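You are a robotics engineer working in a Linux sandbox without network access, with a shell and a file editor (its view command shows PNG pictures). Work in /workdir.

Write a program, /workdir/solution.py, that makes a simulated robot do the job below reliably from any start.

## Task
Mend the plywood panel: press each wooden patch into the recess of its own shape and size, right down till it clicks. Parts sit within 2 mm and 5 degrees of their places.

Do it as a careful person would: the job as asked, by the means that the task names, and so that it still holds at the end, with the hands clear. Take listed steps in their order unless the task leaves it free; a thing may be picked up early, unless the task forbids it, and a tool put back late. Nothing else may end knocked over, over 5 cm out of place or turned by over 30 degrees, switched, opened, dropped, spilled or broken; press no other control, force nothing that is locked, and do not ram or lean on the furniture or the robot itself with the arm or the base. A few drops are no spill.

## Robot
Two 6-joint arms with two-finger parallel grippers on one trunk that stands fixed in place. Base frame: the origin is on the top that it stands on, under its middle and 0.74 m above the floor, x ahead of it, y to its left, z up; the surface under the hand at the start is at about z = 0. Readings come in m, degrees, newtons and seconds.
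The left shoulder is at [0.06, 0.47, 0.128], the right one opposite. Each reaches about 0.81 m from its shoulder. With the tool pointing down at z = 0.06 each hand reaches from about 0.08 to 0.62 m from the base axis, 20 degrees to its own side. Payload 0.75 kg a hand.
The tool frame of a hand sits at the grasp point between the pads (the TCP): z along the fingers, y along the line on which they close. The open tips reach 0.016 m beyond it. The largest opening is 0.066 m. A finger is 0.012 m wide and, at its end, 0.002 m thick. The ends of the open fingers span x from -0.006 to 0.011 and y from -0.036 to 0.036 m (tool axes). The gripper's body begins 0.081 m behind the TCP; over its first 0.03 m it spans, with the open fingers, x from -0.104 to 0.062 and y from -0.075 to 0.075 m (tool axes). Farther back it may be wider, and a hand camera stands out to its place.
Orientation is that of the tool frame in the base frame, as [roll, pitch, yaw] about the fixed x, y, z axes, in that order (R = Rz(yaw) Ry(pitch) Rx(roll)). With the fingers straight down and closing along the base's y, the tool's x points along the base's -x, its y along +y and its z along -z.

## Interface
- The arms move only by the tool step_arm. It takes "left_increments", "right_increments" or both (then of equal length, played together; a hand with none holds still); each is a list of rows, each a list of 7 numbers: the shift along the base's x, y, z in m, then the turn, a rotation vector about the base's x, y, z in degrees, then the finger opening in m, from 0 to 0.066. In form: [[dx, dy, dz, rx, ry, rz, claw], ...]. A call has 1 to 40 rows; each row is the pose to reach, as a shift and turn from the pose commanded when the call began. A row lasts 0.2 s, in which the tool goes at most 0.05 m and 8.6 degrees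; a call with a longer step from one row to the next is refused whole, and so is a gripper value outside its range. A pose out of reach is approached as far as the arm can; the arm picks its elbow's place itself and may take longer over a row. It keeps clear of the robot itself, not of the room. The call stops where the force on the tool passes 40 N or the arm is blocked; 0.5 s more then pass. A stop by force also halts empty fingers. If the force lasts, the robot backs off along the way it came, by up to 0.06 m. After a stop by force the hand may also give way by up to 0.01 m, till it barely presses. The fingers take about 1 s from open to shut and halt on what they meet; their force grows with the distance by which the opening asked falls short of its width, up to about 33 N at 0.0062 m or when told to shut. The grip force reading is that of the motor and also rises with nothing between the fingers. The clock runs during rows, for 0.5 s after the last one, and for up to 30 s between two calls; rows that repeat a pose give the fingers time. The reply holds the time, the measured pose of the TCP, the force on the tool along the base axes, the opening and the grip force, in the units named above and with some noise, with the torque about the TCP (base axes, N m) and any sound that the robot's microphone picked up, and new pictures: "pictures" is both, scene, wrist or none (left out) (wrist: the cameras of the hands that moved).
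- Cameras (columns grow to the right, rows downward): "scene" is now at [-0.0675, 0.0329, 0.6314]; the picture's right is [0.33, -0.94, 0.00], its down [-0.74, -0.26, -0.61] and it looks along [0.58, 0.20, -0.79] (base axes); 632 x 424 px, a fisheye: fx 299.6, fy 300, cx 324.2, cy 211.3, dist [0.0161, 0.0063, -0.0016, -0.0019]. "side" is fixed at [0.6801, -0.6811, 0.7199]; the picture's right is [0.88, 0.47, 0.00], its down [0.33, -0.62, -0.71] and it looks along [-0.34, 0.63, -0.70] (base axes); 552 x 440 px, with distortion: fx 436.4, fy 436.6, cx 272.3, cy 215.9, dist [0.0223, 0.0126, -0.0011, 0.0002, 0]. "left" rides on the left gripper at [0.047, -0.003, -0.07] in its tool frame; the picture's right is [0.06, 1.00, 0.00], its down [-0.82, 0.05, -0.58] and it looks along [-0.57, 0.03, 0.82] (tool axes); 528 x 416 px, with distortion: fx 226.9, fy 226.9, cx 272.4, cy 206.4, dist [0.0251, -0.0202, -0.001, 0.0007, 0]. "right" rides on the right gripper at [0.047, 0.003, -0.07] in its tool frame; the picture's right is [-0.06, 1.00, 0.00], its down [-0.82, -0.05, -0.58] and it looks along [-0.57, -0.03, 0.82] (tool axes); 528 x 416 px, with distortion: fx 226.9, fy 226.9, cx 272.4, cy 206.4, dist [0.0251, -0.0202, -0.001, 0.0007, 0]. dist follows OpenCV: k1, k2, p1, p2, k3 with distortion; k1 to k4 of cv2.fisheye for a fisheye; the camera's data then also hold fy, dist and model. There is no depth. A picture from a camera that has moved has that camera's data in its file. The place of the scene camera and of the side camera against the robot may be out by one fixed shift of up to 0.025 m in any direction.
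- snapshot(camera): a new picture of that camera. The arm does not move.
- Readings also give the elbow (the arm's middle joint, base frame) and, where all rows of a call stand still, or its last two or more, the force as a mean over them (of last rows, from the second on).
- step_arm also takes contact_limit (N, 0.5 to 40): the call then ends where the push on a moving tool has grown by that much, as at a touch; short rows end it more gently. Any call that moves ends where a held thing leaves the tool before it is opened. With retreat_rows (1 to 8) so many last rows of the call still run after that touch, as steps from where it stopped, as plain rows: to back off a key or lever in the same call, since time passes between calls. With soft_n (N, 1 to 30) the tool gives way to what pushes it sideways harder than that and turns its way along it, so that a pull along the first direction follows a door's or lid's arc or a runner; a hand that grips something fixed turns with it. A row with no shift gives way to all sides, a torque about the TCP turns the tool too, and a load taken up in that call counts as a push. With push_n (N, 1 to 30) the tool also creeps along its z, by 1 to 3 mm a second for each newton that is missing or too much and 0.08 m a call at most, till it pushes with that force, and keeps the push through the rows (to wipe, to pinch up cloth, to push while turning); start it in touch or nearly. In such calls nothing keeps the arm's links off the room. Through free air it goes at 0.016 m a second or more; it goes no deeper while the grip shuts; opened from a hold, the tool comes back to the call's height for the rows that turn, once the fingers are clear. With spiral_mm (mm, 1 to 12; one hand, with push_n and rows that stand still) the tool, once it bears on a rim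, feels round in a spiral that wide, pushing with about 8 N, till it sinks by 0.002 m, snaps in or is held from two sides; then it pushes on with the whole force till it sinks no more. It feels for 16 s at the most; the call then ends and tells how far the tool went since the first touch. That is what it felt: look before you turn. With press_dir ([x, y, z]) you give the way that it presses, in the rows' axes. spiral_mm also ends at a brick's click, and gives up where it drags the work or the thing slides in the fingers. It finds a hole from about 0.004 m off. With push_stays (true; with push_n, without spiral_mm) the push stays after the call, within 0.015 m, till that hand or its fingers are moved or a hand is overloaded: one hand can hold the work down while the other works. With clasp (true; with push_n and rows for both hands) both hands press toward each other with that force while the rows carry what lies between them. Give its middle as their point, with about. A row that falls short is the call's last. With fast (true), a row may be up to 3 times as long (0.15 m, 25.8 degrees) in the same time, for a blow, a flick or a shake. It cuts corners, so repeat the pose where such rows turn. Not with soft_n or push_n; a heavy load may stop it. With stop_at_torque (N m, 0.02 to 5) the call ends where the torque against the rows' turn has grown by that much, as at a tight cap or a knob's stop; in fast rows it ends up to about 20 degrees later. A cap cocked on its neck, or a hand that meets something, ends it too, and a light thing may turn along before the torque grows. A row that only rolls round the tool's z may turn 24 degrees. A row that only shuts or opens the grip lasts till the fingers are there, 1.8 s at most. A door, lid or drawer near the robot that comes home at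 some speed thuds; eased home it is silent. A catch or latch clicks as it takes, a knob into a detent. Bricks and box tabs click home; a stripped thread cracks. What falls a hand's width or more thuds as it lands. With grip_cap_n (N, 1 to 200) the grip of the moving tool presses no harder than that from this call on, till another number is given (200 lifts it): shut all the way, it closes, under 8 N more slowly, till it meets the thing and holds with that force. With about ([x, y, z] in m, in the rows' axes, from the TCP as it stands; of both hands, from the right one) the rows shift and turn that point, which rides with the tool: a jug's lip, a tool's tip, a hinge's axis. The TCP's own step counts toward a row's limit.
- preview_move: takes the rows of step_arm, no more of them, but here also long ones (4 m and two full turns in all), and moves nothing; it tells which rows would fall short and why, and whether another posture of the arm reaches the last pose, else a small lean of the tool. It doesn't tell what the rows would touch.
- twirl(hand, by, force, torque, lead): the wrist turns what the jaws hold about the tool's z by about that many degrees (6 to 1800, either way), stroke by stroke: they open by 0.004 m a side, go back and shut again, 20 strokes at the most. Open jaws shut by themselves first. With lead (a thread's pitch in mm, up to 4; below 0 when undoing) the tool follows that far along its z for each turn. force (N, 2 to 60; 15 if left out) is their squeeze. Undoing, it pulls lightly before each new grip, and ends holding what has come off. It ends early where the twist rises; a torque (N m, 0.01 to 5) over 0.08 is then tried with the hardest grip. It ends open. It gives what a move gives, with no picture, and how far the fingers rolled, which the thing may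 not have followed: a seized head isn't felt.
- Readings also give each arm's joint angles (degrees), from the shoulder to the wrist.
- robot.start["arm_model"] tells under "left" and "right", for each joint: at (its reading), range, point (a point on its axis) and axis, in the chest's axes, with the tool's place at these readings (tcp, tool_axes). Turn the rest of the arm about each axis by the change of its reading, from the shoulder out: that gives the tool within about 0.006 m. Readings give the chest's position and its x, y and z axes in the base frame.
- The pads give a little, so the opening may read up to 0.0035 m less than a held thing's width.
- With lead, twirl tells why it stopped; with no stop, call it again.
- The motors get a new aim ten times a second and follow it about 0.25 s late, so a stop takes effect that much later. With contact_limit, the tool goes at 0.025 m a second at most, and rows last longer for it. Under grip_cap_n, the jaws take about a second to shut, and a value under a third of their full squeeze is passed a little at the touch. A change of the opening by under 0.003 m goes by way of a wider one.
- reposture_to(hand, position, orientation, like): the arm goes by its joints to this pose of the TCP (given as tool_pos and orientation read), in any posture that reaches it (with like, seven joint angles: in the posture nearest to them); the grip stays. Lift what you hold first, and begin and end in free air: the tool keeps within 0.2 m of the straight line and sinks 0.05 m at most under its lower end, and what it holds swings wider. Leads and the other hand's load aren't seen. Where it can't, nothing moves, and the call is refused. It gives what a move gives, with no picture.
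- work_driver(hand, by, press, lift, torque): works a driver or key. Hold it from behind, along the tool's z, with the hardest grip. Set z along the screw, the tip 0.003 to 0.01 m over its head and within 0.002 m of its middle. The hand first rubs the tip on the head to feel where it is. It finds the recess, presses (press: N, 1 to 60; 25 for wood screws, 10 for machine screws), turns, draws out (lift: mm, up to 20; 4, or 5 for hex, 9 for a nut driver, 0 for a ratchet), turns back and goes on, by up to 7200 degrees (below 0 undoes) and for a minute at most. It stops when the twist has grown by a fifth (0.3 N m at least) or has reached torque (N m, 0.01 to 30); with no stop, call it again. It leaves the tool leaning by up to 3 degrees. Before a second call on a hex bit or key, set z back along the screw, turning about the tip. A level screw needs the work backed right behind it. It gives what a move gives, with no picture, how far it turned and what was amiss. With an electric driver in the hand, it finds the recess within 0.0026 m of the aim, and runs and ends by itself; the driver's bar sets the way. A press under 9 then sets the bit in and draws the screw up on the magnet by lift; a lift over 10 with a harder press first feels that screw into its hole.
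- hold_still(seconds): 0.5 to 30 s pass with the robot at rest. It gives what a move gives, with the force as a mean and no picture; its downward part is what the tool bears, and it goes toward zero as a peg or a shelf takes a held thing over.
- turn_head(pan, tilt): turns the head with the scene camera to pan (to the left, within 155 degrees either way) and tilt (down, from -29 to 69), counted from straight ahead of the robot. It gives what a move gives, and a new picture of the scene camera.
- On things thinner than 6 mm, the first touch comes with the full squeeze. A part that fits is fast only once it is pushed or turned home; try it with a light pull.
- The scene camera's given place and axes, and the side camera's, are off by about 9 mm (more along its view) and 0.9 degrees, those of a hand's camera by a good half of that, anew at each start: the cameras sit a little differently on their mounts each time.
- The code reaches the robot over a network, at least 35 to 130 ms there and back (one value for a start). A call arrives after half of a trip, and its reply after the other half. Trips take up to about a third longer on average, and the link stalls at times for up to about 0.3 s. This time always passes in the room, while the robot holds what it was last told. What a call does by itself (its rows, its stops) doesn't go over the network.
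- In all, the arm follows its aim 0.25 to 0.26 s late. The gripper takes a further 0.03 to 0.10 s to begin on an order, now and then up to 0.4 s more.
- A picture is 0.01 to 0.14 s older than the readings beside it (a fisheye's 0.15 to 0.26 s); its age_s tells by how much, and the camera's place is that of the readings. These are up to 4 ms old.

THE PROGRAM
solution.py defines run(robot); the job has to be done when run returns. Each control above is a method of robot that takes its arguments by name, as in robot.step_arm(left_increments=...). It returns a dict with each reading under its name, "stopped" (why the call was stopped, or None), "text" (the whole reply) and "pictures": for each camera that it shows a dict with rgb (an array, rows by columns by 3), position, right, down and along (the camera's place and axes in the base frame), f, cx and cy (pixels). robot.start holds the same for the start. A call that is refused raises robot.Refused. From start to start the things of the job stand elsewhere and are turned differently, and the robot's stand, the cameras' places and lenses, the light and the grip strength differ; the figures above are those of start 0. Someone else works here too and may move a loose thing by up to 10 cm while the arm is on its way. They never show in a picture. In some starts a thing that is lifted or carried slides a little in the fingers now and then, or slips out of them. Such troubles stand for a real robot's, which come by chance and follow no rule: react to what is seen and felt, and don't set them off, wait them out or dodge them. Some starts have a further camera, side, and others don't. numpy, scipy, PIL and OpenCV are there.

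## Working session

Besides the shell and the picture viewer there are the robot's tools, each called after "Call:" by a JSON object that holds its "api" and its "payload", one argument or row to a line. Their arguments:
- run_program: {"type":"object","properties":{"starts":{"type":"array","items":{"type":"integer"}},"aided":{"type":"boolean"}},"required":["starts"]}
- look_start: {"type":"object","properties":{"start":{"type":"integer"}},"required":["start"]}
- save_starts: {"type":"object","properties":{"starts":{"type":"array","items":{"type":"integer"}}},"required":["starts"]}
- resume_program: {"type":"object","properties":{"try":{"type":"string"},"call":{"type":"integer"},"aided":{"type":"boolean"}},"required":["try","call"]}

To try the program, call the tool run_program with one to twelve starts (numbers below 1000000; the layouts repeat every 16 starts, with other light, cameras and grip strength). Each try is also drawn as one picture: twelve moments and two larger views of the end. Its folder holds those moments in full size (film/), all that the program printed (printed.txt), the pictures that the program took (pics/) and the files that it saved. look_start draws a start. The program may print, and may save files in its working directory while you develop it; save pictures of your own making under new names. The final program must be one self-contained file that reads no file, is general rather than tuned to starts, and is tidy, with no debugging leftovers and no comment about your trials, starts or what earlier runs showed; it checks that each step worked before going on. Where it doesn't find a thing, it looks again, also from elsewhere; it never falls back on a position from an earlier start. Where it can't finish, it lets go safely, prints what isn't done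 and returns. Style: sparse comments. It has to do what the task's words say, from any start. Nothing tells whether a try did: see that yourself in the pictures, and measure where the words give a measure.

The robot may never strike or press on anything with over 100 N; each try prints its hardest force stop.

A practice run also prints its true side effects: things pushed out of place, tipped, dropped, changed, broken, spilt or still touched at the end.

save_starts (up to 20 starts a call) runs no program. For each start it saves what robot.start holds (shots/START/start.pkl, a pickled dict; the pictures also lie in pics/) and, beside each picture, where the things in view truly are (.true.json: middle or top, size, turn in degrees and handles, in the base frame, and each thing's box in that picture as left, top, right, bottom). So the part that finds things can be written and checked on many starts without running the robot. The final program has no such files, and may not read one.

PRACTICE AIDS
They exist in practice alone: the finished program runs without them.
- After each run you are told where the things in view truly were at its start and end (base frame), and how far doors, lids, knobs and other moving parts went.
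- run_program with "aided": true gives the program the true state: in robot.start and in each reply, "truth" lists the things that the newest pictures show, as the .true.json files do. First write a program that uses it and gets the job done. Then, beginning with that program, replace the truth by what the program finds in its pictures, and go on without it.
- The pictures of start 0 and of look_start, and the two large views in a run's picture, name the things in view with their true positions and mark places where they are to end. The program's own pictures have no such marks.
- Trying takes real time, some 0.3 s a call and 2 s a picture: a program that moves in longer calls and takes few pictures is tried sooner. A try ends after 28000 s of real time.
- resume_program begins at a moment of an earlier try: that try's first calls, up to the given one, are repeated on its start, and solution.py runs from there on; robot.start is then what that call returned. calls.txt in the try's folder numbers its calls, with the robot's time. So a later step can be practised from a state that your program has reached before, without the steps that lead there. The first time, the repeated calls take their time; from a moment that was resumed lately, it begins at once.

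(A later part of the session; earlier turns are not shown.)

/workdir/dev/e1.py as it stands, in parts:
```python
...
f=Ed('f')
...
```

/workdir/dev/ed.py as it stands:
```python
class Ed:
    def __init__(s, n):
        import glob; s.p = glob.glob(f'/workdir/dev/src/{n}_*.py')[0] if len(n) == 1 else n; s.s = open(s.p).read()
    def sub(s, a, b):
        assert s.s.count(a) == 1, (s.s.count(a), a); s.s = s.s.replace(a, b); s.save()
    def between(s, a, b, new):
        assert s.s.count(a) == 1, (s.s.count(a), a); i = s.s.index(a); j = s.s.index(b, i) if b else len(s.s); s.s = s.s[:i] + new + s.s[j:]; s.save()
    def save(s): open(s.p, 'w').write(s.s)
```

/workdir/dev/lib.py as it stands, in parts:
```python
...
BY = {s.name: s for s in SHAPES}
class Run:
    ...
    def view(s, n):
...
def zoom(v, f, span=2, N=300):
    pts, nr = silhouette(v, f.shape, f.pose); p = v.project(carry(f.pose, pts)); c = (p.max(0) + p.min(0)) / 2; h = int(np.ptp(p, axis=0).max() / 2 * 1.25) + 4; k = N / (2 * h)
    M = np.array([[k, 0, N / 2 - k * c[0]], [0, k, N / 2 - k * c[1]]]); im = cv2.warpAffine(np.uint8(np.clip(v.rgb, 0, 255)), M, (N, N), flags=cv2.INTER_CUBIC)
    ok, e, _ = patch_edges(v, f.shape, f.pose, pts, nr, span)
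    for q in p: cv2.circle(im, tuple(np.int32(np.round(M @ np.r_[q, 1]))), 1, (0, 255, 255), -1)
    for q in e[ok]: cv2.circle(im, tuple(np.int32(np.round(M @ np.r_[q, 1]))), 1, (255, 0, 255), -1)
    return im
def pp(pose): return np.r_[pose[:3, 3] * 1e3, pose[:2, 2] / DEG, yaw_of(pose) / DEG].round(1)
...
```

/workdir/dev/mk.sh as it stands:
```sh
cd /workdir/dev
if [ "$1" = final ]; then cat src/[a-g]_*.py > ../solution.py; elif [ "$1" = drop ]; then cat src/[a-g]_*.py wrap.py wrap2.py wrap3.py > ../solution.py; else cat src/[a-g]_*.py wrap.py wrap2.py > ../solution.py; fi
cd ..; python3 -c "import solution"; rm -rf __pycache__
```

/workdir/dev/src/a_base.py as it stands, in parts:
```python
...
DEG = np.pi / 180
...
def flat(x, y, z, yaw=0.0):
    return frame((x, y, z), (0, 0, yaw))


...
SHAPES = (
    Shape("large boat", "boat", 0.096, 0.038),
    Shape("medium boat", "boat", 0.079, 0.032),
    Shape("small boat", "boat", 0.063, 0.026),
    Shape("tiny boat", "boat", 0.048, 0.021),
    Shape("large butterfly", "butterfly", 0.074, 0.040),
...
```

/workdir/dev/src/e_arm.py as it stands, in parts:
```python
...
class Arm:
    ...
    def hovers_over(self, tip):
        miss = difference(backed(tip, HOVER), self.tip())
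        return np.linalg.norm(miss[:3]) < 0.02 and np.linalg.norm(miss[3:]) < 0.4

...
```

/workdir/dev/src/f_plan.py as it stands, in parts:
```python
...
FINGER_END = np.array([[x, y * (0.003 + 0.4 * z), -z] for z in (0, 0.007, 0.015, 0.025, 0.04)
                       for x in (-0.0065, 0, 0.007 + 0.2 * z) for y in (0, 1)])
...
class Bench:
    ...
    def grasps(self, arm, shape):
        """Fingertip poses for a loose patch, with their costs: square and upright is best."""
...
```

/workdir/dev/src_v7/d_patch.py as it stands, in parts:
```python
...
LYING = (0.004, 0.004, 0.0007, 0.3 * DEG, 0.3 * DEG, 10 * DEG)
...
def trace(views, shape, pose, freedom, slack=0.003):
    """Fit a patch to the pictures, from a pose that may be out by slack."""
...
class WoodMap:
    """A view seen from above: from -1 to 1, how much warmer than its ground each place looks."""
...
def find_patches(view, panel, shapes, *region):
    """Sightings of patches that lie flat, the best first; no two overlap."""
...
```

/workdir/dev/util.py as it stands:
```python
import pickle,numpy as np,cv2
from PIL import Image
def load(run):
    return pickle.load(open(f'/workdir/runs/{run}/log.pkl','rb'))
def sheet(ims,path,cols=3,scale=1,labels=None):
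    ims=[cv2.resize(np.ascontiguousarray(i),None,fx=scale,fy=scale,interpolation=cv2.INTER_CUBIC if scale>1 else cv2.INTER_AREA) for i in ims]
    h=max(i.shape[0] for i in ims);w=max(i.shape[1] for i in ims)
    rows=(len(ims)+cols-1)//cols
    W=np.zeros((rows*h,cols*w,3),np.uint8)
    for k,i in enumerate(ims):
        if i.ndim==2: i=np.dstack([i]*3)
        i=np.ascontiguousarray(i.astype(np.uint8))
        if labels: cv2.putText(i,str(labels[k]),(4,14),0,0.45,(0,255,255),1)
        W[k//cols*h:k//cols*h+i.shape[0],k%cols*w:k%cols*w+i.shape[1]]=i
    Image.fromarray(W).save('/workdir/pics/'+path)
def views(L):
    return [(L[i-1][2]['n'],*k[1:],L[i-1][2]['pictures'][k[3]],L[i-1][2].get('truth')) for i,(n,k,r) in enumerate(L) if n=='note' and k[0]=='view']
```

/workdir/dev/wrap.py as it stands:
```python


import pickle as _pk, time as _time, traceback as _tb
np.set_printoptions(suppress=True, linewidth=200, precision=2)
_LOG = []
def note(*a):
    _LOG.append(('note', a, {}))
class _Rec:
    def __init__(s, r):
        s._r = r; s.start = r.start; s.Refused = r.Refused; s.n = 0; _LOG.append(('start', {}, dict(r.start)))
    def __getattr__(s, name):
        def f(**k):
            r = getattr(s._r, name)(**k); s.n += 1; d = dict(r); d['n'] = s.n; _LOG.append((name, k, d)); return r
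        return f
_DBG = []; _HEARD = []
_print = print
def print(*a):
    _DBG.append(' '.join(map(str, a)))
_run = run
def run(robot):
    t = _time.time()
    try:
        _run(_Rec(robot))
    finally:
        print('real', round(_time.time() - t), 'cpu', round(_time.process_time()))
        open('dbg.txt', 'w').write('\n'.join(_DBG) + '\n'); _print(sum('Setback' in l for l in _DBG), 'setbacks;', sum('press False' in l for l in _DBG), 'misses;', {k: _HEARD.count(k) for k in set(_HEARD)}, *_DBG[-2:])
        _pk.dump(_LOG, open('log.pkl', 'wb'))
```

View /workdir/pics/c4.png

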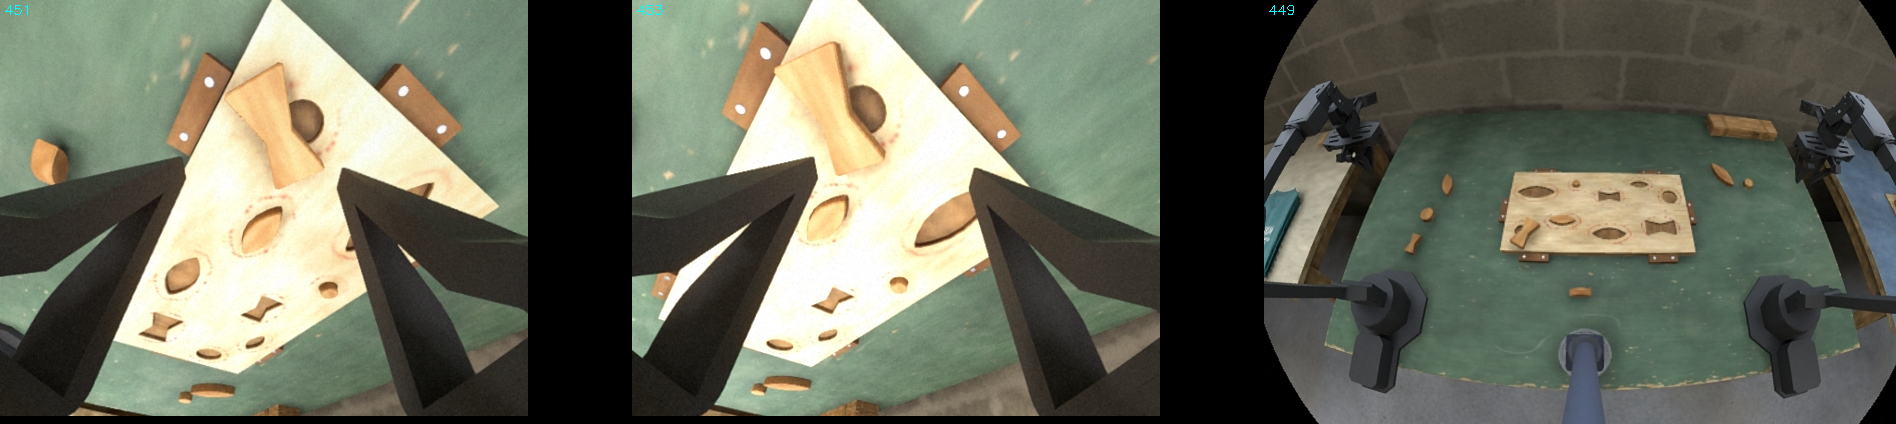

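```bash
cd /workdir/dev; cat > t1.py <<'E'
from lib import *
R=Run('27.18'); ims=[]
sh=BY['large butterfly']
for n in (451,453,486,848):
    v=R.view(n); f=trace([v],sh,flat(.2946,.1505,.0255,150.8*DEG) if n<800 else flat(.293,.1523,.0255,151.4*DEG),LYING); print(n,f.support,pp(f.pose)); ims.append(zoom(v,f,2,450))
    print([(s.shape.name,round(s.support,2)) for s in find_patches(v,R.panel,SHAPES,f.spot,0.14)])
    w=WoodMap(v,R.panel,f.spot,0.1); ims.append(cv2.resize(np.uint8(np.dstack([w.wood*127+128]*3)),(450,450),interpolation=0))
sheet(ims,'c4.png',cols=4,scale=1)
E
python3 t1.py
cat > ../solution.py <<'E'
import numpy as np
def run(robot):
    def t(tag):
        r = robot.snapshot(camera='left')
        print(tag, [(x['centre'], x['tilt']) for x in r['truth'] if 'tiny boat patch' == x['name']], r.get('left_tool_pos'))
    t('start')
    r = robot.step_arm(left_increments=[[0,0,0,0,0,0,0.0322]]); print(r['left_tool_pos']); t('open')
    r = robot.step_arm(left_increments=[[.009,-.0044,.0266,-2.5,-1.6,0,0.0322]]); print(r['left_tool_pos']); t('1')
    for i in range(4):
        r = robot.step_arm(left_increments=[[.008,.0015,.008,0,0,0,0.0322]]); print(r['left_tool_pos']); t('n')
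E
```

```text
451 0.5854113587862434 [294.2 151.2  26.4  -0.1   0.1 150.4]
[('tiny boat', np.float64(0.42)), ('large butterfly', np.float64(0.32))]
453 0.47534316921261704 [294.4 150.   25.8  -0.    0.  151.1]
[('small butterfly', np.float64(0.38)), ('small round', np.float64(0.26)), ('small round', np.float64(0.21)), ('large round', np.float64(0.18))]
486 0.58244759340214 [293.7 151.2  26.4  -0.1   0.1 150. ]
[('tiny boat', np.float64(0.46)), ('large butterfly', np.float64(0.33))]
848 0.5283059932933214 [293.  152.3  26.6  -0.1   0.  151.2]
[('medium round', np.float64(0.8)), ('small round', np.float64(0.35)), ('large butterfly', np.float64(0.22))]
```

View /workdir/pics/c4.png

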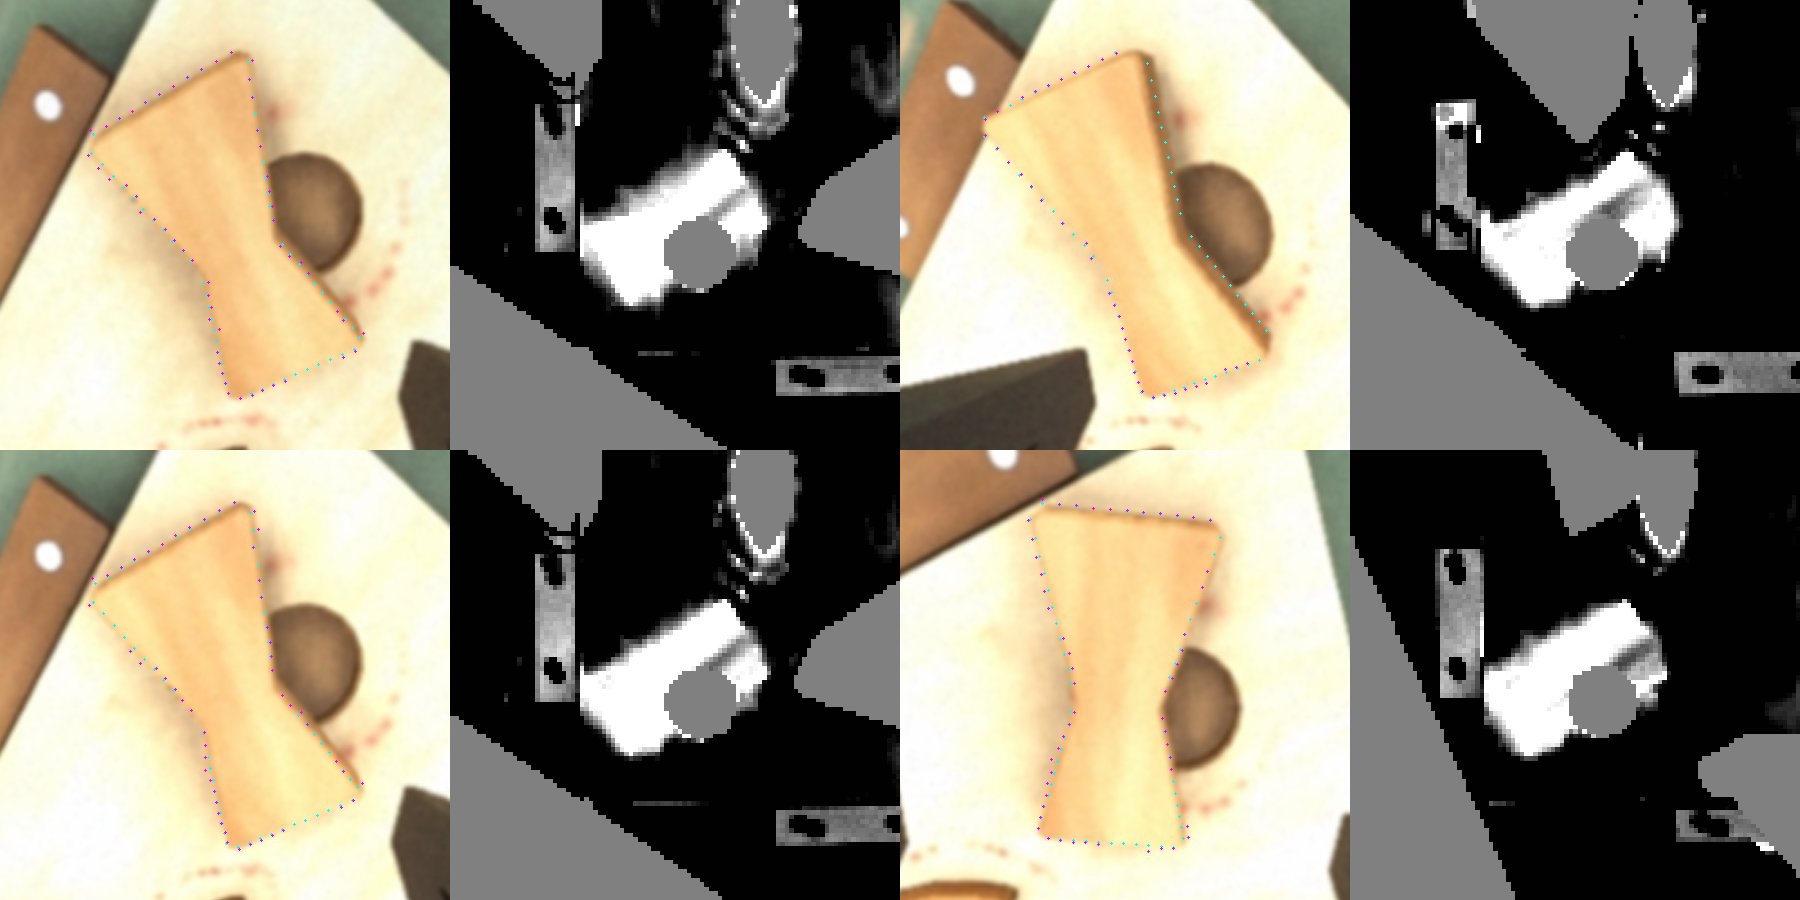

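Call:
{"api": "resume_program", "payload": {
  "try": "027_start18",
  "call": 117,
  "aided": true
}}

```text
start 18: the program ran to its end; ended at 208 s after 13 calls; force stops 0; side effects: none; picture: runs/028_start18/film.png
truly, at the start (base frame, m): large boat patch middle [0.487, -0.401, 0.008], turned -150.0 degrees; small round patch middle [0.295, -0.33, 0.008], turned 66.0 degrees; small butterfly patch middle [0.24, 0.448, 0.008], turned -13.0 degrees; tiny boat patch middle [0.242, 0.282, 0.008], turned -39.0 degrees; large round patch middle [0.331, 0.433, 0.008], turned 176.0 degrees; medium round patch middle [0.457, -0.482, 0.008], turned -12.0 degrees; small boat patch middle [0.344, -0.412, 0.008], turned -114.0 degrees; medium boat patch middle [0.435, 0.401, 0.008], turned 17.0 degrees; large butterfly patch middle [0.483, 0.285, 0.008], turned -8.0 degrees; plywood panel middle [0.35, -0.03, 0.009], turned -90.0 degrees
truly, at the end (base frame, m): large boat patch middle [0.487, -0.401, 0.008], turned -150.0 degrees; small round patch middle [0.295, -0.33, 0.008], turned 66.0 degrees; small butterfly patch middle [0.24, 0.448, 0.008], turned -13.0 degrees; tiny boat patch middle [0.148, 0.008, 0.01], turned 101.0 degrees; large round patch middle [0.331, 0.433, 0.008], turned 176.0 degrees; medium round patch middle [0.457, -0.482, 0.008], turned -12.0 degrees; small boat patch middle [0.314, 0.058, 0.02], turned -90.0 degrees; medium boat patch middle [0.435, 0.401, 0.008], turned 17.0 degrees; large butterfly patch middle [0.483, 0.285, 0.008], turned -8.0 degrees; plywood panel middle [0.35, -0.03, 0.009], turned -90.0 degrees
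start [([0.156, 0.01, 0.015], 40)] None
[0.1667, 0.0121, 0.0218]
open [([0.148, 0.008, 0.01], 90)] None
[0.1723, 0.0161, 0.0233]
1 [([0.148, 0.008, 0.01], 90)] None
[0.1805, 0.0187, 0.0286]
n [([0.148, 0.008, 0.01], 90)] None
[0.1882, 0.0194, 0.0368]
n [([0.148, 0.008, 0.01], 90)] None
[0.1964, 0.0207, 0.0443]
n [([0.148, 0.008, 0.01], 90)] None
[0.2044, 0.0214, 0.053]
n [([0.148, 0.008, 0.01], 90)] None
```

```bash
cd /workdir/dev; cat > ../solution.py <<'E'
import numpy as np, cv2
def run(robot):
    def s(row, tag):
        r = robot.step_arm(left_increments=[row], pictures='both')
        print(tag, [(x['centre'], x['tilt']) for x in r['truth'] if 'tiny boat patch' == x['name']], r['left_tool_pos'], r['left_orientation'], r['left_force'])
    s([0,0,0,0,0,0,0], 'start')
    for i in range(4): s([0,0,-.003,0,0,0,0], 'down')
    for o in (0.018, 0.022, 0.032): s([0,0,0,0,0,0,o], 'open')
    for i in range(3): s([.012,.002,.008,0,0,0,0.032], 'back')
E
```

```text
(no output)
```

Call:
{"api": "resume_program", "payload": {
  "try": "027_start18",
  "call": 117,
  "aided": true
}}

```text
start 18: the program ran to its end; ended at 212 s after 11 calls; force stops 0; side effects: patch panel is still touched; patch small boat is still touched; picture: runs/029_start18/film.png
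truly, at the start (base frame, m): large boat patch middle [0.487, -0.401, 0.008], turned -150.0 degrees; small round patch middle [0.295, -0.33, 0.008], turned 66.0 degrees; small butterfly patch middle [0.24, 0.448, 0.008], turned -13.0 degrees; tiny boat patch middle [0.242, 0.282, 0.008], turned -39.0 degrees; large round patch middle [0.331, 0.433, 0.008], turned 176.0 degrees; medium round patch middle [0.457, -0.482, 0.008], turned -12.0 degrees; small boat patch middle [0.344, -0.412, 0.008], turned -114.0 degrees; medium boat patch middle [0.435, 0.401, 0.008], turned 17.0 degrees; large butterfly patch middle [0.483, 0.285, 0.008], turned -8.0 degrees; plywood panel middle [0.35, -0.03, 0.009], turned -90.0 degrees
truly, at the end (base frame, m): large boat patch middle [0.487, -0.401, 0.008], turned -150.0 degrees; small round patch middle [0.295, -0.33, 0.008], turned 66.0 degrees; small butterfly patch middle [0.24, 0.448, 0.008], turned -13.0 degrees; tiny boat patch middle [0.148, 0.007, 0.01], turned 101.0 degrees; large round patch middle [0.331, 0.433, 0.008], turned 176.0 degrees; medium round patch middle [0.457, -0.482, 0.008], turned -12.0 degrees; small boat patch middle [0.315, 0.058, 0.02], turned -90.0 degrees; medium boat patch middle [0.435, 0.401, 0.008], turned 17.0 degrees; large butterfly patch middle [0.483, 0.285, 0.008], turned -8.0 degrees; plywood panel middle [0.351, -0.03, 0.009], turned -90.0 degrees
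start [([0.156, 0.01, 0.015], 40)] [0.1666, 0.012, 0.0218] [132.2, -1.3, -79.5] [5.5, -12.1, 12.7]
down [([0.156, 0.01, 0.015], 40)] [0.1666, 0.012, 0.0217] [132.2, -1.3, -79.5] [1.1, -3.8, 14.6]
down [([0.156, 0.009, 0.014], 40)] [0.1667, 0.0117, 0.0216] [132.3, -1.3, -79.3] [4.4, -9.4, 18.0]
down [([0.156, 0.009, 0.014], 40)] [0.1666, 0.0113, 0.0214] [132.3, -1.2, -79.1] [2.7, -4.8, 21.3]
down [([0.156, 0.009, 0.014], 40)] [0.1668, 0.011, 0.0213] [132.4, -1.2, -78.9] [1.9, -5.5, 24.0]
open [([0.148, 0.007, 0.01], 90)] [0.1669, 0.011, 0.0213] [132.5, -1.2, -78.9] [-1.6, 1.9, 0.1]
open [([0.148, 0.007, 0.01], 90)] [0.167, 0.0111, 0.0213] [132.5, -1.1, -78.9] [-1.7, 1.6, -0.7]
open [([0.148, 0.007, 0.01], 90)] [0.167, 0.0111, 0.0212] [132.5, -1.1, -78.9] [-4.7, 9.0, 0.2]
back [([0.148, 0.007, 0.01], 90)] [0.1679, 0.0127, 0.0222] [131.8, -0.5, -79.6] [-15.6, 9.5, 16.4]
back [([0.148, 0.007, 0.01], 90)] [0.1791, 0.0175, 0.0226] [131.6, -0.5, -80.6] [-15.7, 11.4, 8.0]
back [([0.148, 0.007, 0.01], 90)] [0.1919, 0.0208, 0.0264] [131.7, -0.2, -80.6] [-15.5, 12.2, 3.8]
```

View /workdir/runs/029_start18/film.png

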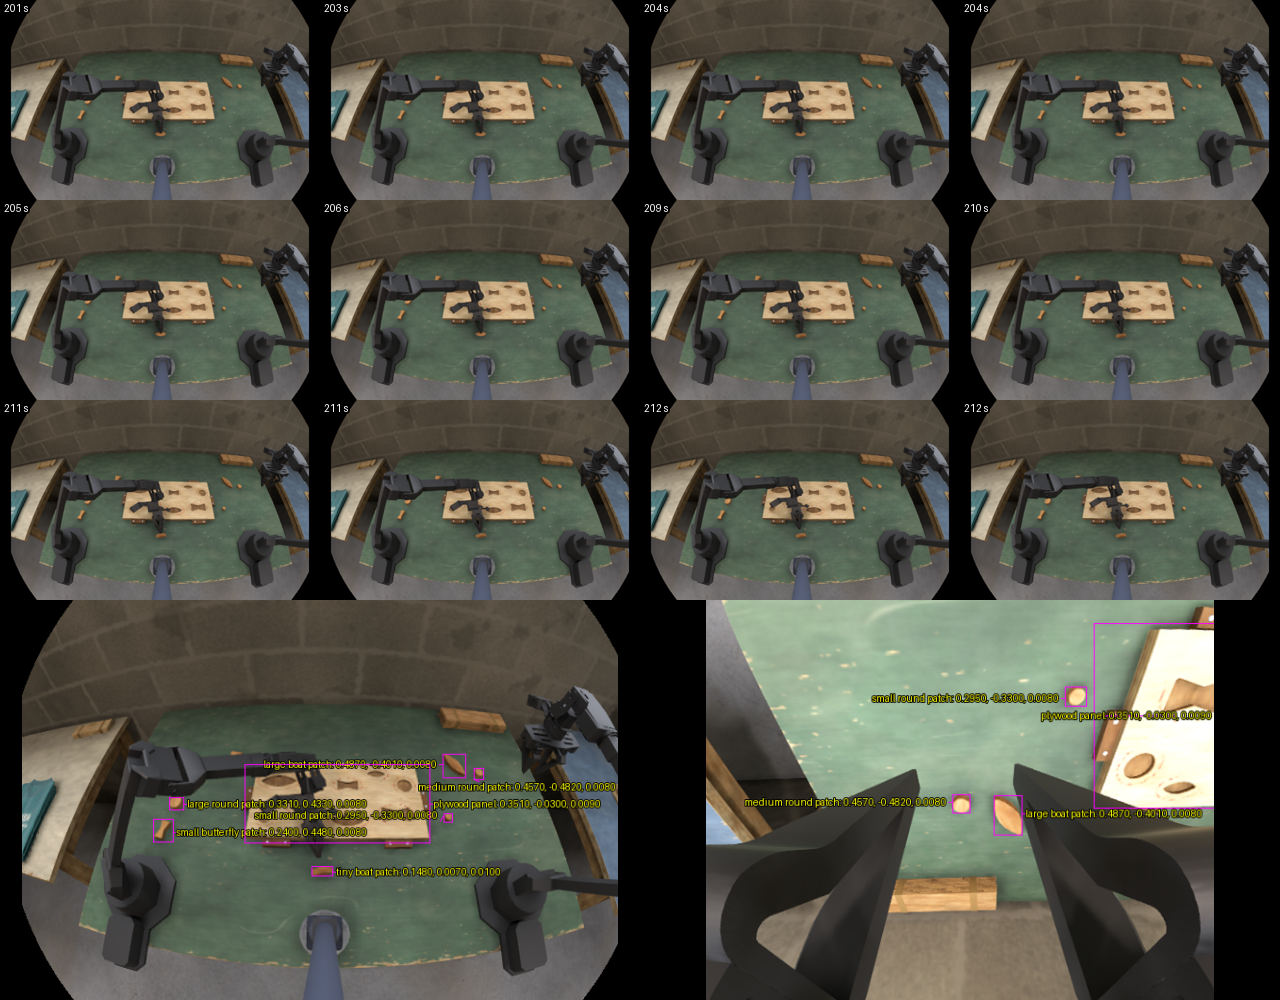

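```bash
cd /workdir/runs/029_start18; ls pics film | head -80
```

```text
film:
00_201s.png
01_203s.png
02_204s.png
03_204s.png
04_205s.png
05_206s.png
06_209s.png
07_210s.png
08_211s.png
09_211s.png
10_212s.png
11_212s.png

pics:
146_left.json
146_left.png
146_scene.json
146_scene.png
147_left.json
147_left.png
147_scene.json
147_scene.png
148_left.json
148_left.png
148_scene.json
148_scene.png
149_left.json
149_left.png
149_scene.json
149_scene.png
150_left.json
150_left.png
150_scene.json
150_scene.png
151_left.json
151_left.png
151_scene.json
151_scene.png
152_left.json
152_left.png
152_scene.json
152_scene.png
153_left.json
153_left.png
153_scene.json
153_scene.png
154_left.json
154_left.png
154_scene.json
154_scene.png
155_left.json
155_left.png
155_scene.json
155_scene.png
156_left.json
156_left.png
156_scene.json
156_scene.png
```

```bash
cd /workdir/dev; python3 - <<'E'
from ed import Ed
f=Ed('f')
f.sub('''GRIPPER_BODY = np.array(''','''FINGER_BASE = np.array(list(product((-0.025, 0.025), [0.055], (-0.06, -0.075))))
GRIPPER_BODY = np.array(''')
f.sub('''(FINGER_END + [0, opening / 2, 0])''','''(np.r_[FINGER_END, FINGER_BASE] + [0, opening / 2, 0])''')
f.sub('''sorted(self.grasps(arm, shape), key=lambda option: option[0]):''','''sorted(self.grasps(arm, shape), key=lambda option: option[0] - arm.hovers_over(option[1])):''')
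g=Ed('g')
g.sub('''        if seen.support < 0.5:
''','''        if seen.support < max(0.5 - 0.04 * self.setbacks[shape], 0.38):
''')
E
sh mk.sh drop
```

```text
(no output)
```

Call:
{"api": "run_program", "payload": {
  "starts": [18,6,31,45,12,23,56,73],
  "aided": true
}}

```text
start 18: the program ran to its end; ended at 860 s after 530 calls; force stops 0; side effects: none; picture: runs/030_start18/film.png
truly, at the start (base frame, m): large boat patch middle [0.487, -0.401, 0.008], turned -150.0 degrees; small round patch middle [0.295, -0.33, 0.008], turned 66.0 degrees; small butterfly patch middle [0.24, 0.448, 0.008], turned -13.0 degrees; tiny boat patch middle [0.242, 0.282, 0.008], turned -39.0 degrees; large round patch middle [0.331, 0.433, 0.008], turned 176.0 degrees; medium round patch middle [0.457, -0.482, 0.008], turned -12.0 degrees; small boat patch middle [0.344, -0.412, 0.008], turned -114.0 degrees; medium boat patch middle [0.435, 0.401, 0.008], turned 17.0 degrees; large butterfly patch middle [0.483, 0.285, 0.008], turned -8.0 degrees; plywood panel middle [0.35, -0.03, 0.009], turned -90.0 degrees
truly, at the end (base frame, m): large boat patch middle [0.402, 0.132, 0.02], turned -90.0 degrees; small round patch middle [0.428, 0.028, 0.02], turned 145.0 degrees; small butterfly patch middle [0.39, -0.058, 0.02], turned -90.0 degrees; tiny boat patch middle [0.432, -0.14, 0.02], turned 89.0 degrees; large round patch middle [0.392, -0.218, 0.02], turned 54.0 degrees; medium round patch middle [0.284, 0.156, 0.02], turned 95.0 degrees; small boat patch middle [0.314, 0.058, 0.02], turned -90.0 degrees; medium boat patch middle [0.28, -0.055, 0.02], turned -90.0 degrees; large butterfly patch middle [0.298, -0.182, 0.02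], turned -90.0 degrees
5 setbacks; 0 misses; {'snap': 9} All patches have clicked into their recesses. real 1164 cpu 61

start 6: the program ran to its end; ended at 728 s after 443 calls; force stops 0; side effects: none; picture: runs/030_start6/film.png
truly, at the start (base frame, m): large boat patch middle [0.629, -0.389, 0.008], turned -21.0 degrees; small round patch middle [0.185, -0.447, 0.008], turned 127.0 degrees; small butterfly patch middle [0.256, 0.414, 0.008], turned -156.0 degrees; tiny boat patch middle [0.192, 0.176, 0.008], turned 99.0 degrees; large round patch middle [0.507, 0.248, 0.008], turned -146.0 degrees; medium round patch middle [0.496, -0.568, 0.008], turned 39.0 degrees; small boat patch middle [0.527, -0.413, 0.008], turned 22.0 degrees; medium boat patch middle [0.62, 0.12, 0.008], turned -140.0 degrees; large butterfly patch middle [0.366, 0.277, 0.008], turned -87.0 degrees; plywood panel middle [0.35, -0.13, 0.009], turned -90.0 degrees
truly, at the end (base frame, m): large boat patch middle [0.402, 0.031, 0.02], turned 90.0 degrees; small round patch middle [0.428, -0.073, 0.02], turned -131.0 degrees; small butterfly patch middle [0.39, -0.159, 0.02], turned 90.0 degrees; tiny boat patch middle [0.432, -0.241, 0.02], turned 90.0 degrees; large round patch middle [0.392, -0.319, 0.02], turned 107.0 degrees; medium round patch middle [0.284, 0.055, 0.02], turned 14.0 degrees; small boat patch middle [0.314, -0.043, 0.02], turned 91.0 degrees; medium boat patch middle [0.28, -0.156, 0.02], turned 90.0 degrees; large butterfly patch middle [0.298, -0.283, 0.02], turned -90.0 degrees; plywood panel middle [0.35, -0.131, 0.009], turned -90.0 degrees
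4 setbacks; 0 misses; {'snap': 9} All patches have clicked into their recesses. real 879 cpu 45

start 31: the program ran to its end; ended at 722 s after 437 calls; force stops 0; side effects: none; picture: runs/030_start31/film.png
truly, at the start (base frame, m): large boat patch middle [0.454, -0.414, 0.008], turned -102.0 degrees; small round patch middle [0.288, -0.365, 0.008], turned -50.0 degrees; small butterfly patch middle [0.164, 0.353, 0.008], turned -58.0 degrees; tiny boat patch middle [0.146, 0.146, 0.008], turned 149.0 degrees; large round patch middle [0.452, 0.228, 0.008], turned -97.0 degrees; medium round patch middle [0.424, -0.529, 0.008], turned -82.0 degrees; small boat patch middle [0.371, -0.393, 0.008], turned 32.0 degrees; medium boat patch middle [0.595, 0.23, 0.008], turned -113.0 degrees; large butterfly patch middle [0.375, 0.258, 0.008], turned 68.0 degrees; plywood panel middle [0.35, -0.08, 0.009], turned -90.0 degrees
truly, at the end (base frame, m): large boat patch middle [0.402, 0.082, 0.02], turned -90.0 degrees; small round patch middle [0.428, -0.022, 0.02], turned 156.0 degrees; small butterfly patch middle [0.39, -0.108, 0.02], turned -90.0 degrees; tiny boat patch middle [0.432, -0.19, 0.02], turned 91.0 degrees; large round patch middle [0.392, -0.268, 0.02], turned 164.0 degrees; medium round patch middle [0.284, 0.106, 0.02], turned 20.0 degrees; small boat patch middle [0.314, 0.008, 0.02], turned 90.0 degrees; medium boat patch middle [0.28, -0.105, 0.02], turned 90.0 degrees; large butterfly patch middle [0.298, -0.232, 0.02], turned 90.0 degrees
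2 setbacks; 0 misses; {'snap': 9} All patches have clicked into their recesses. real 871 cpu 42

start 45: the program ran to its end; ended at 785 s after 471 calls; force stops 0; side effects: none; picture: runs/030_start45/film.png
truly, at the start (base frame, m): large boat patch middle [0.465, -0.43, 0.008], turned -62.0 degrees; small round patch middle [0.189, -0.519, 0.008], turned 41.0 degrees; small butterfly patch middle [0.312, 0.248, 0.008], turned -66.0 degrees; tiny boat patch middle [0.167, 0.151, 0.008], turned -117.0 degrees; large round patch middle [0.397, 0.319, 0.008], turned -13.0 degrees; medium round patch middle [0.286, -0.413, 0.008], turned -115.0 degrees; small boat patch middle [0.387, -0.447, 0.008], turned 108.0 degrees; medium boat patch middle [0.526, 0.241, 0.008], turned 100.0 degrees; large butterfly patch middle [0.394, 0.214, 0.008], turned -11.0 degrees; plywood panel middle [0.35, -0.13, 0.009], turned -90.0 degrees
truly, at the end (base frame, m): large boat patch middle [0.402, 0.033, 0.02], turned 90.0 degrees; small round patch middle [0.429, -0.071, 0.02], turned -88.0 degrees; small butterfly patch middle [0.391, -0.157, 0.02], turned -90.0 degrees; tiny boat patch middle [0.433, -0.239, 0.02], turned -89.0 degrees; large round patch middle [0.393, -0.317, 0.02], turned -130.0 degrees; medium round patch middle [0.284, 0.057, 0.02], turned -69.0 degrees; small boat patch middle [0.315, -0.041, 0.02], turned -90.0 degrees; medium boat patch middle [0.281, -0.154, 0.02], turned 90.0 degrees; large butterfly patch middle [0.299, -0.281, 0.02], turned 90.0 degrees; plywood panel middle [0.351, -0.129, 0.009], turned -90.0 degrees
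5 setbacks; 0 misses; {'snap': 9} All patches have clicked into their recesses. real 941 cpu 52

start 12: the program ran to its end; ended at 654 s after 403 calls; force stops 0; side effects: none; picture: runs/030_start12/film.png
truly, at the start (base frame, m): large boat patch middle [0.447, -0.328, 0.008], turned -172.0 degrees; small round patch middle [0.108, -0.344, 0.008], turned 176.0 degrees; small butterfly patch middle [0.337, 0.425, 0.008], turned 36.0 degrees; tiny boat patch middle [0.151, 0.142, 0.008], turned -67.0 degrees; large round patch middle [0.355, 0.319, 0.008], turned -40.0 degrees; medium round patch middle [0.443, -0.446, 0.008], turned 56.0 degrees; small boat patch middle [0.3, -0.338, 0.008], turned 159.0 degrees; medium boat patch middle [0.478, 0.271, 0.008], turned 136.0 degrees; large butterfly patch middle [0.552, 0.144, 0.008], turned 179.0 degrees; plywood panel middle [0.35, -0.03, 0.009], turned -90.0 degrees
truly, at the end (base frame, m): large boat patch middle [0.402, 0.132, 0.02], turned -90.0 degrees; small round patch middle [0.428, 0.028, 0.02], turned 78.0 degrees; small butterfly patch middle [0.39, -0.058, 0.02], turned -91.0 degrees; tiny boat patch middle [0.432, -0.14, 0.02], turned -90.0 degrees; large round patch middle [0.392, -0.218, 0.02], turned -124.0 degrees; medium round patch middle [0.284, 0.156, 0.02], turned 160.0 degrees; small boat patch middle [0.314, 0.058, 0.02], turned -90.0 degrees; medium boat patch middle [0.28, -0.055, 0.02], turned 90.0 degrees; large butterfly patch middle [0.298, -0.182, 0.02], turned 90.0 degrees
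0 setbacks; 0 misses; {'snap': 9} All patches have clicked into their recesses. real 887 cpu 37

start 23: the program ran to its end; ended at 743 s after 559 calls; force stops 0; side effects: none; picture: runs/030_start23/film.png
truly, at the start (base frame, m): large boat patch middle [0.435, -0.441, 0.008], turned -84.0 degrees; small round patch middle [0.176, -0.482, 0.008], turned -12.0 degrees; small butterfly patch middle [0.13, 0.357, 0.008], turned -50.0 degrees; tiny boat patch middle [0.276, 0.242, 0.008], turned 70.0 degrees; large round patch middle [0.332, 0.355, 0.008], turned 57.0 degrees; medium round patch middle [0.353, -0.553, 0.008], turned 102.0 degrees; small boat patch middle [0.345, -0.436, 0.008], turned -150.0 degrees; medium boat patch middle [0.59, 0.179, 0.008], turned 25.0 degrees; large butterfly patch middle [0.369, 0.232, 0.008], turned -130.0 degrees; plywood panel middle [0.35, -0.13, 0.009], turned -90.0 degrees
truly, at the end (base frame, m): large boat patch middle [0.402, 0.032, 0.02], turned 90.0 degrees; small round patch middle [0.428, -0.072, 0.02], turned 19.0 degrees; small butterfly patch middle [0.39, -0.158, 0.02], turned 90.0 degrees; tiny boat patch middle [0.432, -0.24, 0.02], turned -90.0 degrees; large round patch middle [0.392, -0.318, 0.02], turned -70.0 degrees; medium round patch middle [0.284, 0.056, 0.02], turned -178.0 degrees; small boat patch middle [0.314, -0.042, 0.02], turned -90.0 degrees; medium boat patch middle [0.28, -0.155, 0.02], turned 90.0 degrees; large butterfly patch middle [0.298, -0.282, 0.02], turned 90.0 degrees; plywood panel middle [0.35, -0.13, 0.009], turned -90.0 degrees
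2 setbacks; 1 misses; {'snap': 9} All patches have clicked into their recesses. real 967 cpu 57

start 56: the program ran to its end; ended at 752 s after 467 calls; force stops 0; side effects: none; picture: runs/030_start56/film.png
truly, at the start (base frame, m): large boat patch middle [0.371, -0.398, 0.008], turned 7.0 degrees; small round patch middle [0.228, -0.353, 0.008], turned -89.0 degrees; small butterfly patch middle [0.204, 0.407, 0.008], turned -49.0 degrees; tiny boat patch middle [0.129, 0.293, 0.008], turned -91.0 degrees; large round patch middle [0.331, 0.314, 0.008], turned 174.0 degrees; medium round patch middle [0.486, -0.527, 0.008], turned -101.0 degrees; small boat patch middle [0.141, -0.357, 0.008], turned -112.0 degrees; medium boat patch middle [0.471, 0.343, 0.008], turned 155.0 degrees; large butterfly patch middle [0.238, 0.289, 0.008], turned 134.0 degrees; plywood panel middle [0.3, -0.03, 0.009], turned -90.0 degrees
truly, at the end (base frame, m): large boat patch middle [0.352, 0.132, 0.02], turned 90.0 degrees; small round patch middle [0.378, 0.028, 0.02], turned -16.0 degrees; small butterfly patch middle [0.34, -0.058, 0.02], turned -91.0 degrees; tiny boat patch middle [0.382, -0.14, 0.02], turned -89.0 degrees; large round patch middle [0.342, -0.218, 0.02], turned 69.0 degrees; medium round patch middle [0.234, 0.156, 0.02], turned -1.0 degrees; small boat patch middle [0.264, 0.058, 0.02], turned 90.0 degrees; medium boat patch middle [0.23, -0.055, 0.02], turned 90.0 degrees; large butterfly patch middle [0.248, -0.182, 0.02], turned 90.0 degrees; taped trimmings bundle middle [0.66, -0.55, 0.02], turned -89.0 degrees
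3 setbacks; 0 misses; {'snap': 9} All patches have clicked into their recesses. real 891 cpu 42

start 73: the program ran to its end; ended at 603 s after 371 calls; force stops 0; side effects: none; picture: runs/030_start73/film.png
truly, at the start (base frame, m): large boat patch middle [0.53, -0.326, 0.008], turned -167.0 degrees; small round patch middle [0.209, -0.412, 0.008], turned 1.0 degrees; small butterfly patch middle [0.281, 0.285, 0.008], turned -180.0 degrees; tiny boat patch middle [0.211, 0.211, 0.008], turned -178.0 degrees; large round patch middle [0.36, 0.371, 0.008], turned 153.0 degrees; medium round patch middle [0.385, -0.606, 0.008], turned 129.0 degrees; small boat patch middle [0.421, -0.437, 0.008], turned 5.0 degrees; medium boat patch middle [0.508, 0.247, 0.008], turned -65.0 degrees; large butterfly patch middle [0.328, 0.193, 0.008], turned 69.0 degrees; plywood panel middle [0.3, -0.13, 0.009], turned -90.0 degrees
truly, at the end (base frame, m): large boat patch middle [0.352, 0.032, 0.02], turned 90.0 degrees; small round patch middle [0.378, -0.072, 0.02], turned 28.0 degrees; small butterfly patch middle [0.34, -0.158, 0.02], turned 89.0 degrees; tiny boat patch middle [0.382, -0.24, 0.02], turned 90.0 degrees; large round patch middle [0.341, -0.318, 0.02], turned 31.0 degrees; medium round patch middle [0.234, 0.056, 0.02], turned 165.0 degrees; small boat patch middle [0.264, -0.042, 0.02], turned 90.0 degrees; medium boat patch middle [0.23, -0.155, 0.02], turned -90.0 degrees; large butterfly patch middle [0.248, -0.282, 0.02], turned 90.0 degrees; plywood panel middle [0.3, -0.13, 0.009], turned -90.0 degrees
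1 setbacks; 0 misses; {'snap': 9} All patches have clicked into their recesses. real 759 cpu 36
```

```bash
cd /workdir/dev; cp -r src src_v8; python3 story.py 030 | cut -c1-260 | head -70
```

```text
start12 large boat |118 rest |138 in CLICK
start18 tiny boat |80 DROP(z8 t0) |96 rest |120 CLICK
start18 small round |146 DROP(z8 t180) |164 rest |187 CLICK
start18 large butterfly |212 DROP(z26 t0) |227 chg1 T0.44/z27/t0(z26 t0) !it is nowhere to be se |261 chg1 T0.43/z26/t0(z26 t0) T0.45/z27/t0(z26 t0) rest |291 CLICK
start18 large boat |311 DROP(z31 t9) |327 chg1 T0.69/z31/t6(z31 t9)(z31 t9) rest |356 CLICK
start23 large butterfly |50 rest |69 miss CLICK
start23 small round |194 DROP(z26 t0) |215 CLICK
start23 tiny boat |240 DROP(z28 t90) |259 chg1 T0.58/z31/t84(z28 t90) T0.52/z27/t87(z28 t90) T0.65/z28/t90(z28 t90) T0.71/z29/t88(z28 t90) rest |415 CLICK
start23 medium round |440 in CLICK
start31 small round |34 DROP(z8 t180) |52 CLICK
start31 tiny boat |141 DROP(z26 t0) |159 chg1 rest |189 CLICK
start45 medium round |34 in CLICK
start45 tiny boat |61 rest |83 in CLICK
start45 large boat |109 DROP(z26 t0) |125 chg1 T0.54/z20/t0(z26 t0) rest |153 CLICK
start45 large butterfly |174 !the fingers are not ro |186 T0.53/z7/t0(z8 t0)(z8 t0) DROP(z30 t8) |211 chg1 T0.73/z30/t8(z30 t8) rest |239 CLICK
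start45 small butterfly |285 rest |306 in CLICK
start45 medium boat |381 DROP(z26 t0) |399 chg1 CLICK
start45 large round |422 DROP(z26 t0) |439 chg1 in CLICK
start56 small butterfly |342 !the held thing left th |359 DROP(z8 t0) |378 rest |400 !the fingers are not ro |435 T0.56/z8/t0(z8 t0)(z8 t0) CLICK
start6 tiny boat |103 DROP(z26 t0) |122 T0.56/z25/t0(z26 t0) rest |148 in CLICK
start6 large butterfly |199 !the fingers are not ro |212 T0.36/z6/t0(z8 t0) !it is not where it was |219 rest |239 CLICK
start6 large boat |261 rest |282 in CLICK
start6 medium round |357 DROP(z8 t0) |374 CLICK
start73 tiny boat |115 rest |140 in CLICK
start73 medium round |325 chg0 DROP(z31 t26) |344 chg1 T0.70/z31/t24(z31 t26)(z31 t26) CLICK
```

```bash
cd /workdir/dev; python3 story.py 030_start23 "tiny boat" | cut -c1-170 | tail -38; python3 story.py 030_start6 "large butterfly" | cut -c1-170| head -22;  python3 story.py 030_start56 "small butterfly" | cut -c1-170 | sed -n 24,44p
```

```text
 [259] SEARCH
 [261] seen small butterfly 0.88, large round 0.87, medium round 0.82, tiny boat 0.51
 [261] CHANGES [[360.0, 26.0]]
 [263] seen 
 [265] TILTED 0.58 [375.7 26.3 30.7 -57. -1. 91.9] tilt 84
 [266] inspect True T[0.371, 0.039, 0.028] yaw 91.0 tilt 90
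 [266] grasp left patch [375.7 26.3 30.7 -57. -1. 91.9] r 0.531 lean 0 open 34 [ 54. 40. 63. 1. 76. -38.] 0.3s
 [268] seen 
 [270] TILTED 0.52 [375.4 18.9 26.9 -57.2 -2.7 92.6] tilt 87
 [271] inspect True T[0.371, 0.039, 0.028] yaw 91.0 tilt 90
 [271] grasp left patch [375.4 18.9 26.9 -57.2 -2.7 92.6] r 0.538 lean 10 open 54 [56. 34. 75. -2. 61. 17.] 3.2s
 [273] seen 
 [275] TILTED 0.65 [375.5 26.7 27.7 -57.3 -1.7 91.7] tilt 90
 [276] inspect True T[0.371, 0.039, 0.028] yaw 91.0 tilt 90
 [276] grasp left patch [375.5 26.7 27.7 -57.3 -1.7 91.7] r 0.531 lean 0 open 34 [ 54. 40. 63. 1. 76. -37.] 0.5s
 [278] seen 
 [280] TILTED 0.71 [375.9 22.8 28.9 57.2 2.5 92.5] tilt 88
 [281] inspect True T[0.371, 0.039, 0.028] yaw 91.0 tilt 90
 [281] grasp left patch [375.9 22.8 28.9 57.2 2.5 92.5] r 0.534 lean 0 open 34 [ 54. 41. 62. 1. 77. -36.] 0.5s
 [283] settle None 1 [-0.44 0.74 -0.75 -0.14 -0.08 -0.1 ]
 [285] shut 0.0141 seen 0.37 [ -1.2 2.3 0.5 0.1 57.2 179.8] z 28.8
 [287] grip [-1.2 0. -5.2 -0.4 45. 0.1] [0.71, 0.71, 0.77] 0.0141 T[0.369, 0.039, 0.056] yaw 92.0 tilt 90
 [399] rest [ 190. -100. 7.5 0. -0. -96.9] 5.7s
 [401] grip [-1.2 0. -5.2 -0.4 45. 0.1] [0.71, 0.71, 0.77] 0.0141 T[0.186, -0.077, 0.054] yaw 76.0 tilt 139
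|415
 [417] grasp right patch [ 190. -100. 7.5 0. -0. -96.9] r 0.406 lean 0 open 38 [ 70. 19. 104. 5. 57. -15.] 0.4s
 [419] seen tiny boat 0.81
 [419] inspect True T[0.134, -0.117, 0.008] yaw -39.0 tilt 180
 [420] grasp right patch [ 140. -132.4 7.3 -0.1 -0.1 141.8] r 0.36 lean 0 open 38 [ 77. 12. 115. 5. 53. -68.] 0.3s
 [422] seen tiny boat 0.83
 [422] inspect True T[0.134, -0.117, 0.008] yaw -39.0 tilt 180
 [423] grasp right patch [ 140.3 -132. 7.8 0. -0. 141.2] r 0.36 lean 0 open 38 [ 76. 12. 115. 5. 53. -67.] 0.4s
 [426] settle None 2 [ 0.9 -0.05 -0.51 0.47 -0.39 -0.17]
 [428] shut 0.0198 seen 0.73 [-2.3 1.3 0.2 0. -0.9 0.7] z 7.7
 [430] grip [-2.1 -0. 0.3 -0. -0.9 0.8] [0.74, 0.75, 0.74] 0.0198 T[0.134, -0.117, 0.049] yaw -39.0 tilt 180
 [432] grip [-2.3 -0.4 0.3 -0. -0.9 -0.1] [0.54, 0.54, 0.56] 0.0198 T[0.392, -0.226, 0.051] yaw -90.0 tilt 180
 [435] settle None 2 [ 0.15 -0.49 -1.06 0.42 0.05 -0.11]
 [437] press True CLICK 2 [ 0.31 -0.03 -0.6 0.88 -0.01 -0.44] [0.7, -0.6, 14.3]
|199
 [200] grasp left patch [359.5 280.4 7.5 0. 0. 94.4] r 0.369 lean 0 open 42 [ 33. 14. 114. -2. 54. -51.] 0.4s
 [202] seen large butterfly 0.89
 [202] inspect True T[0.366, 0.277, 0.008] yaw -87.0 tilt 0
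 [202] grasp left patch [359.6 280.3 7.7 -0. -0.1 93.2] r 0.369 lean 0 open 42 [ 33. 14. 114. -2. 54. -52.] 0.4s
 [207] settle None 4 [ 0.83 0.57 -0.34 0.13 -0.71 -0. ]
Setback with the large butterfly patch: the fingers are not round it
|212
 [212] grasp left patch [359.6 280.3 7.7 -0. -0.1 93.2] r 0.365 lean 0 open 42 [ 32. 13. 115. -2. 54. 127.] 0.4s
 [215] seen large round 0.89, large butterfly 0.48
 [217] TILTED 0.36 [311.3 211.4 6.2 -0. -0.1 88.7] tilt 0
 [218] inspect False T[0.317, 0.208, 0.008] yaw -92.0 tilt 0
Setback with the large butterfly patch: it is not where it was seen
|219
 [219] SEARCH
 [221] seen large butterfly 0.94, large boat 0.90, small butterfly 0.91, large round 0.87, medium round 0.81
 [221] grasp left patch [311.3 211. 7.5 0. 0. 88.7] r 0.374 lean 0 open 42 [ 46. 15. 112. -2. 54. -44.] 0.4s
 [223] seen large butterfly 0.87
 [223] inspect True T[0.317, 0.208, 0.008] yaw -92.0 tilt 0
 [223] grasp left patch [311.5 211.1 7.5 -0. -0.1 87.9] r 0.374 lean 0 open 42 [ 46. 15. 112. -2. 54. -45.] 0.4s
 [225] settle None 1 [ 0.08 0.25 0.17 -0.09 0.02 -0.26]
 [227] shut 0.023 seen 0.89 [ -1.4 -0. 0.7 -0.1 0.1 179.8] z 7.8
 [380] seen medium boat 0.87, small butterfly 0.89
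 [380] grasp left patch [305.7 321.8 7.5 -0. -0. 14.6] r 0.271 lean 0 open 38 [ 32. -2. 135. 3. 48. 49.] 0.3s
 [382] seen small butterfly 0.90
 [382] inspect True T[0.281, 0.321, 0.008] yaw -164.0 tilt 0
 [382] grasp left patch [306.4 322.1 7.9 0. 0. 15.3] r 0.271 lean 0 open 38 [ 32. -2. 135. 3. 48. 49.] 0.3s
 [385] settle None 2 [-0.39 0.09 -0.65 -0.16 -0.1 -0.14]
 [387] shut 0.0174 seen 0.84 [-2.6 -0.8 1. 0.2 -0.2 0.3] z 8.1
 [389] grip [-3. -0. 1.1 0.4 -0.2 -0.1] [0.7, 0.71, 0.71] 0.0174 T[0.28, 0.322, 0.049] yaw -163.0 tilt 0
 [391] rest [145. -40. 7.5 0. 0. -83.3] 0.0s
 [393] grip [-3.1 -0. 1.1 0.4 -0.2 -0.2] [0.71, 0.71, 0.71] 0.0174 T[0.133, -0.043, 0.046] yaw 98.0 tilt 1
|400
 [403] grasp right patch [145. -40. 7.5 0. 0. -83.3] r 0.434 lean 0 open 38 [ 81. 24. 97. -0. 59. -19.] 0.4s
 [405] seen small butterfly 0.97
 [405] inspect True T[0.129, -0.044, 0.008] yaw 98.0 tilt 0
 [406] grasp right patch [144.9 -39. 7.9 -0. 0. 97.1] r 0.435 lean 0 open 38 [ 81. 24. 97. -0. 59. -19.] 0.4s
 [410] settle None 3 [ 0.18 -0.54 -0.82 0.28 -0.58 -0.17]
Setback with the small butterfly patch: the fingers are not round it
|435
 [437] grasp right patch [144.9 -39. 7.9 -0. 0. 97.1] r 0.429 lean 0 open 38 [ 81. 23. 98. -0. 58. 161.] 0.4s
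 [439] seen 
 [441] TILTED 0.56 [139.4 28.1 7.7 -0.1 -0.1 100.4] tilt 0
```

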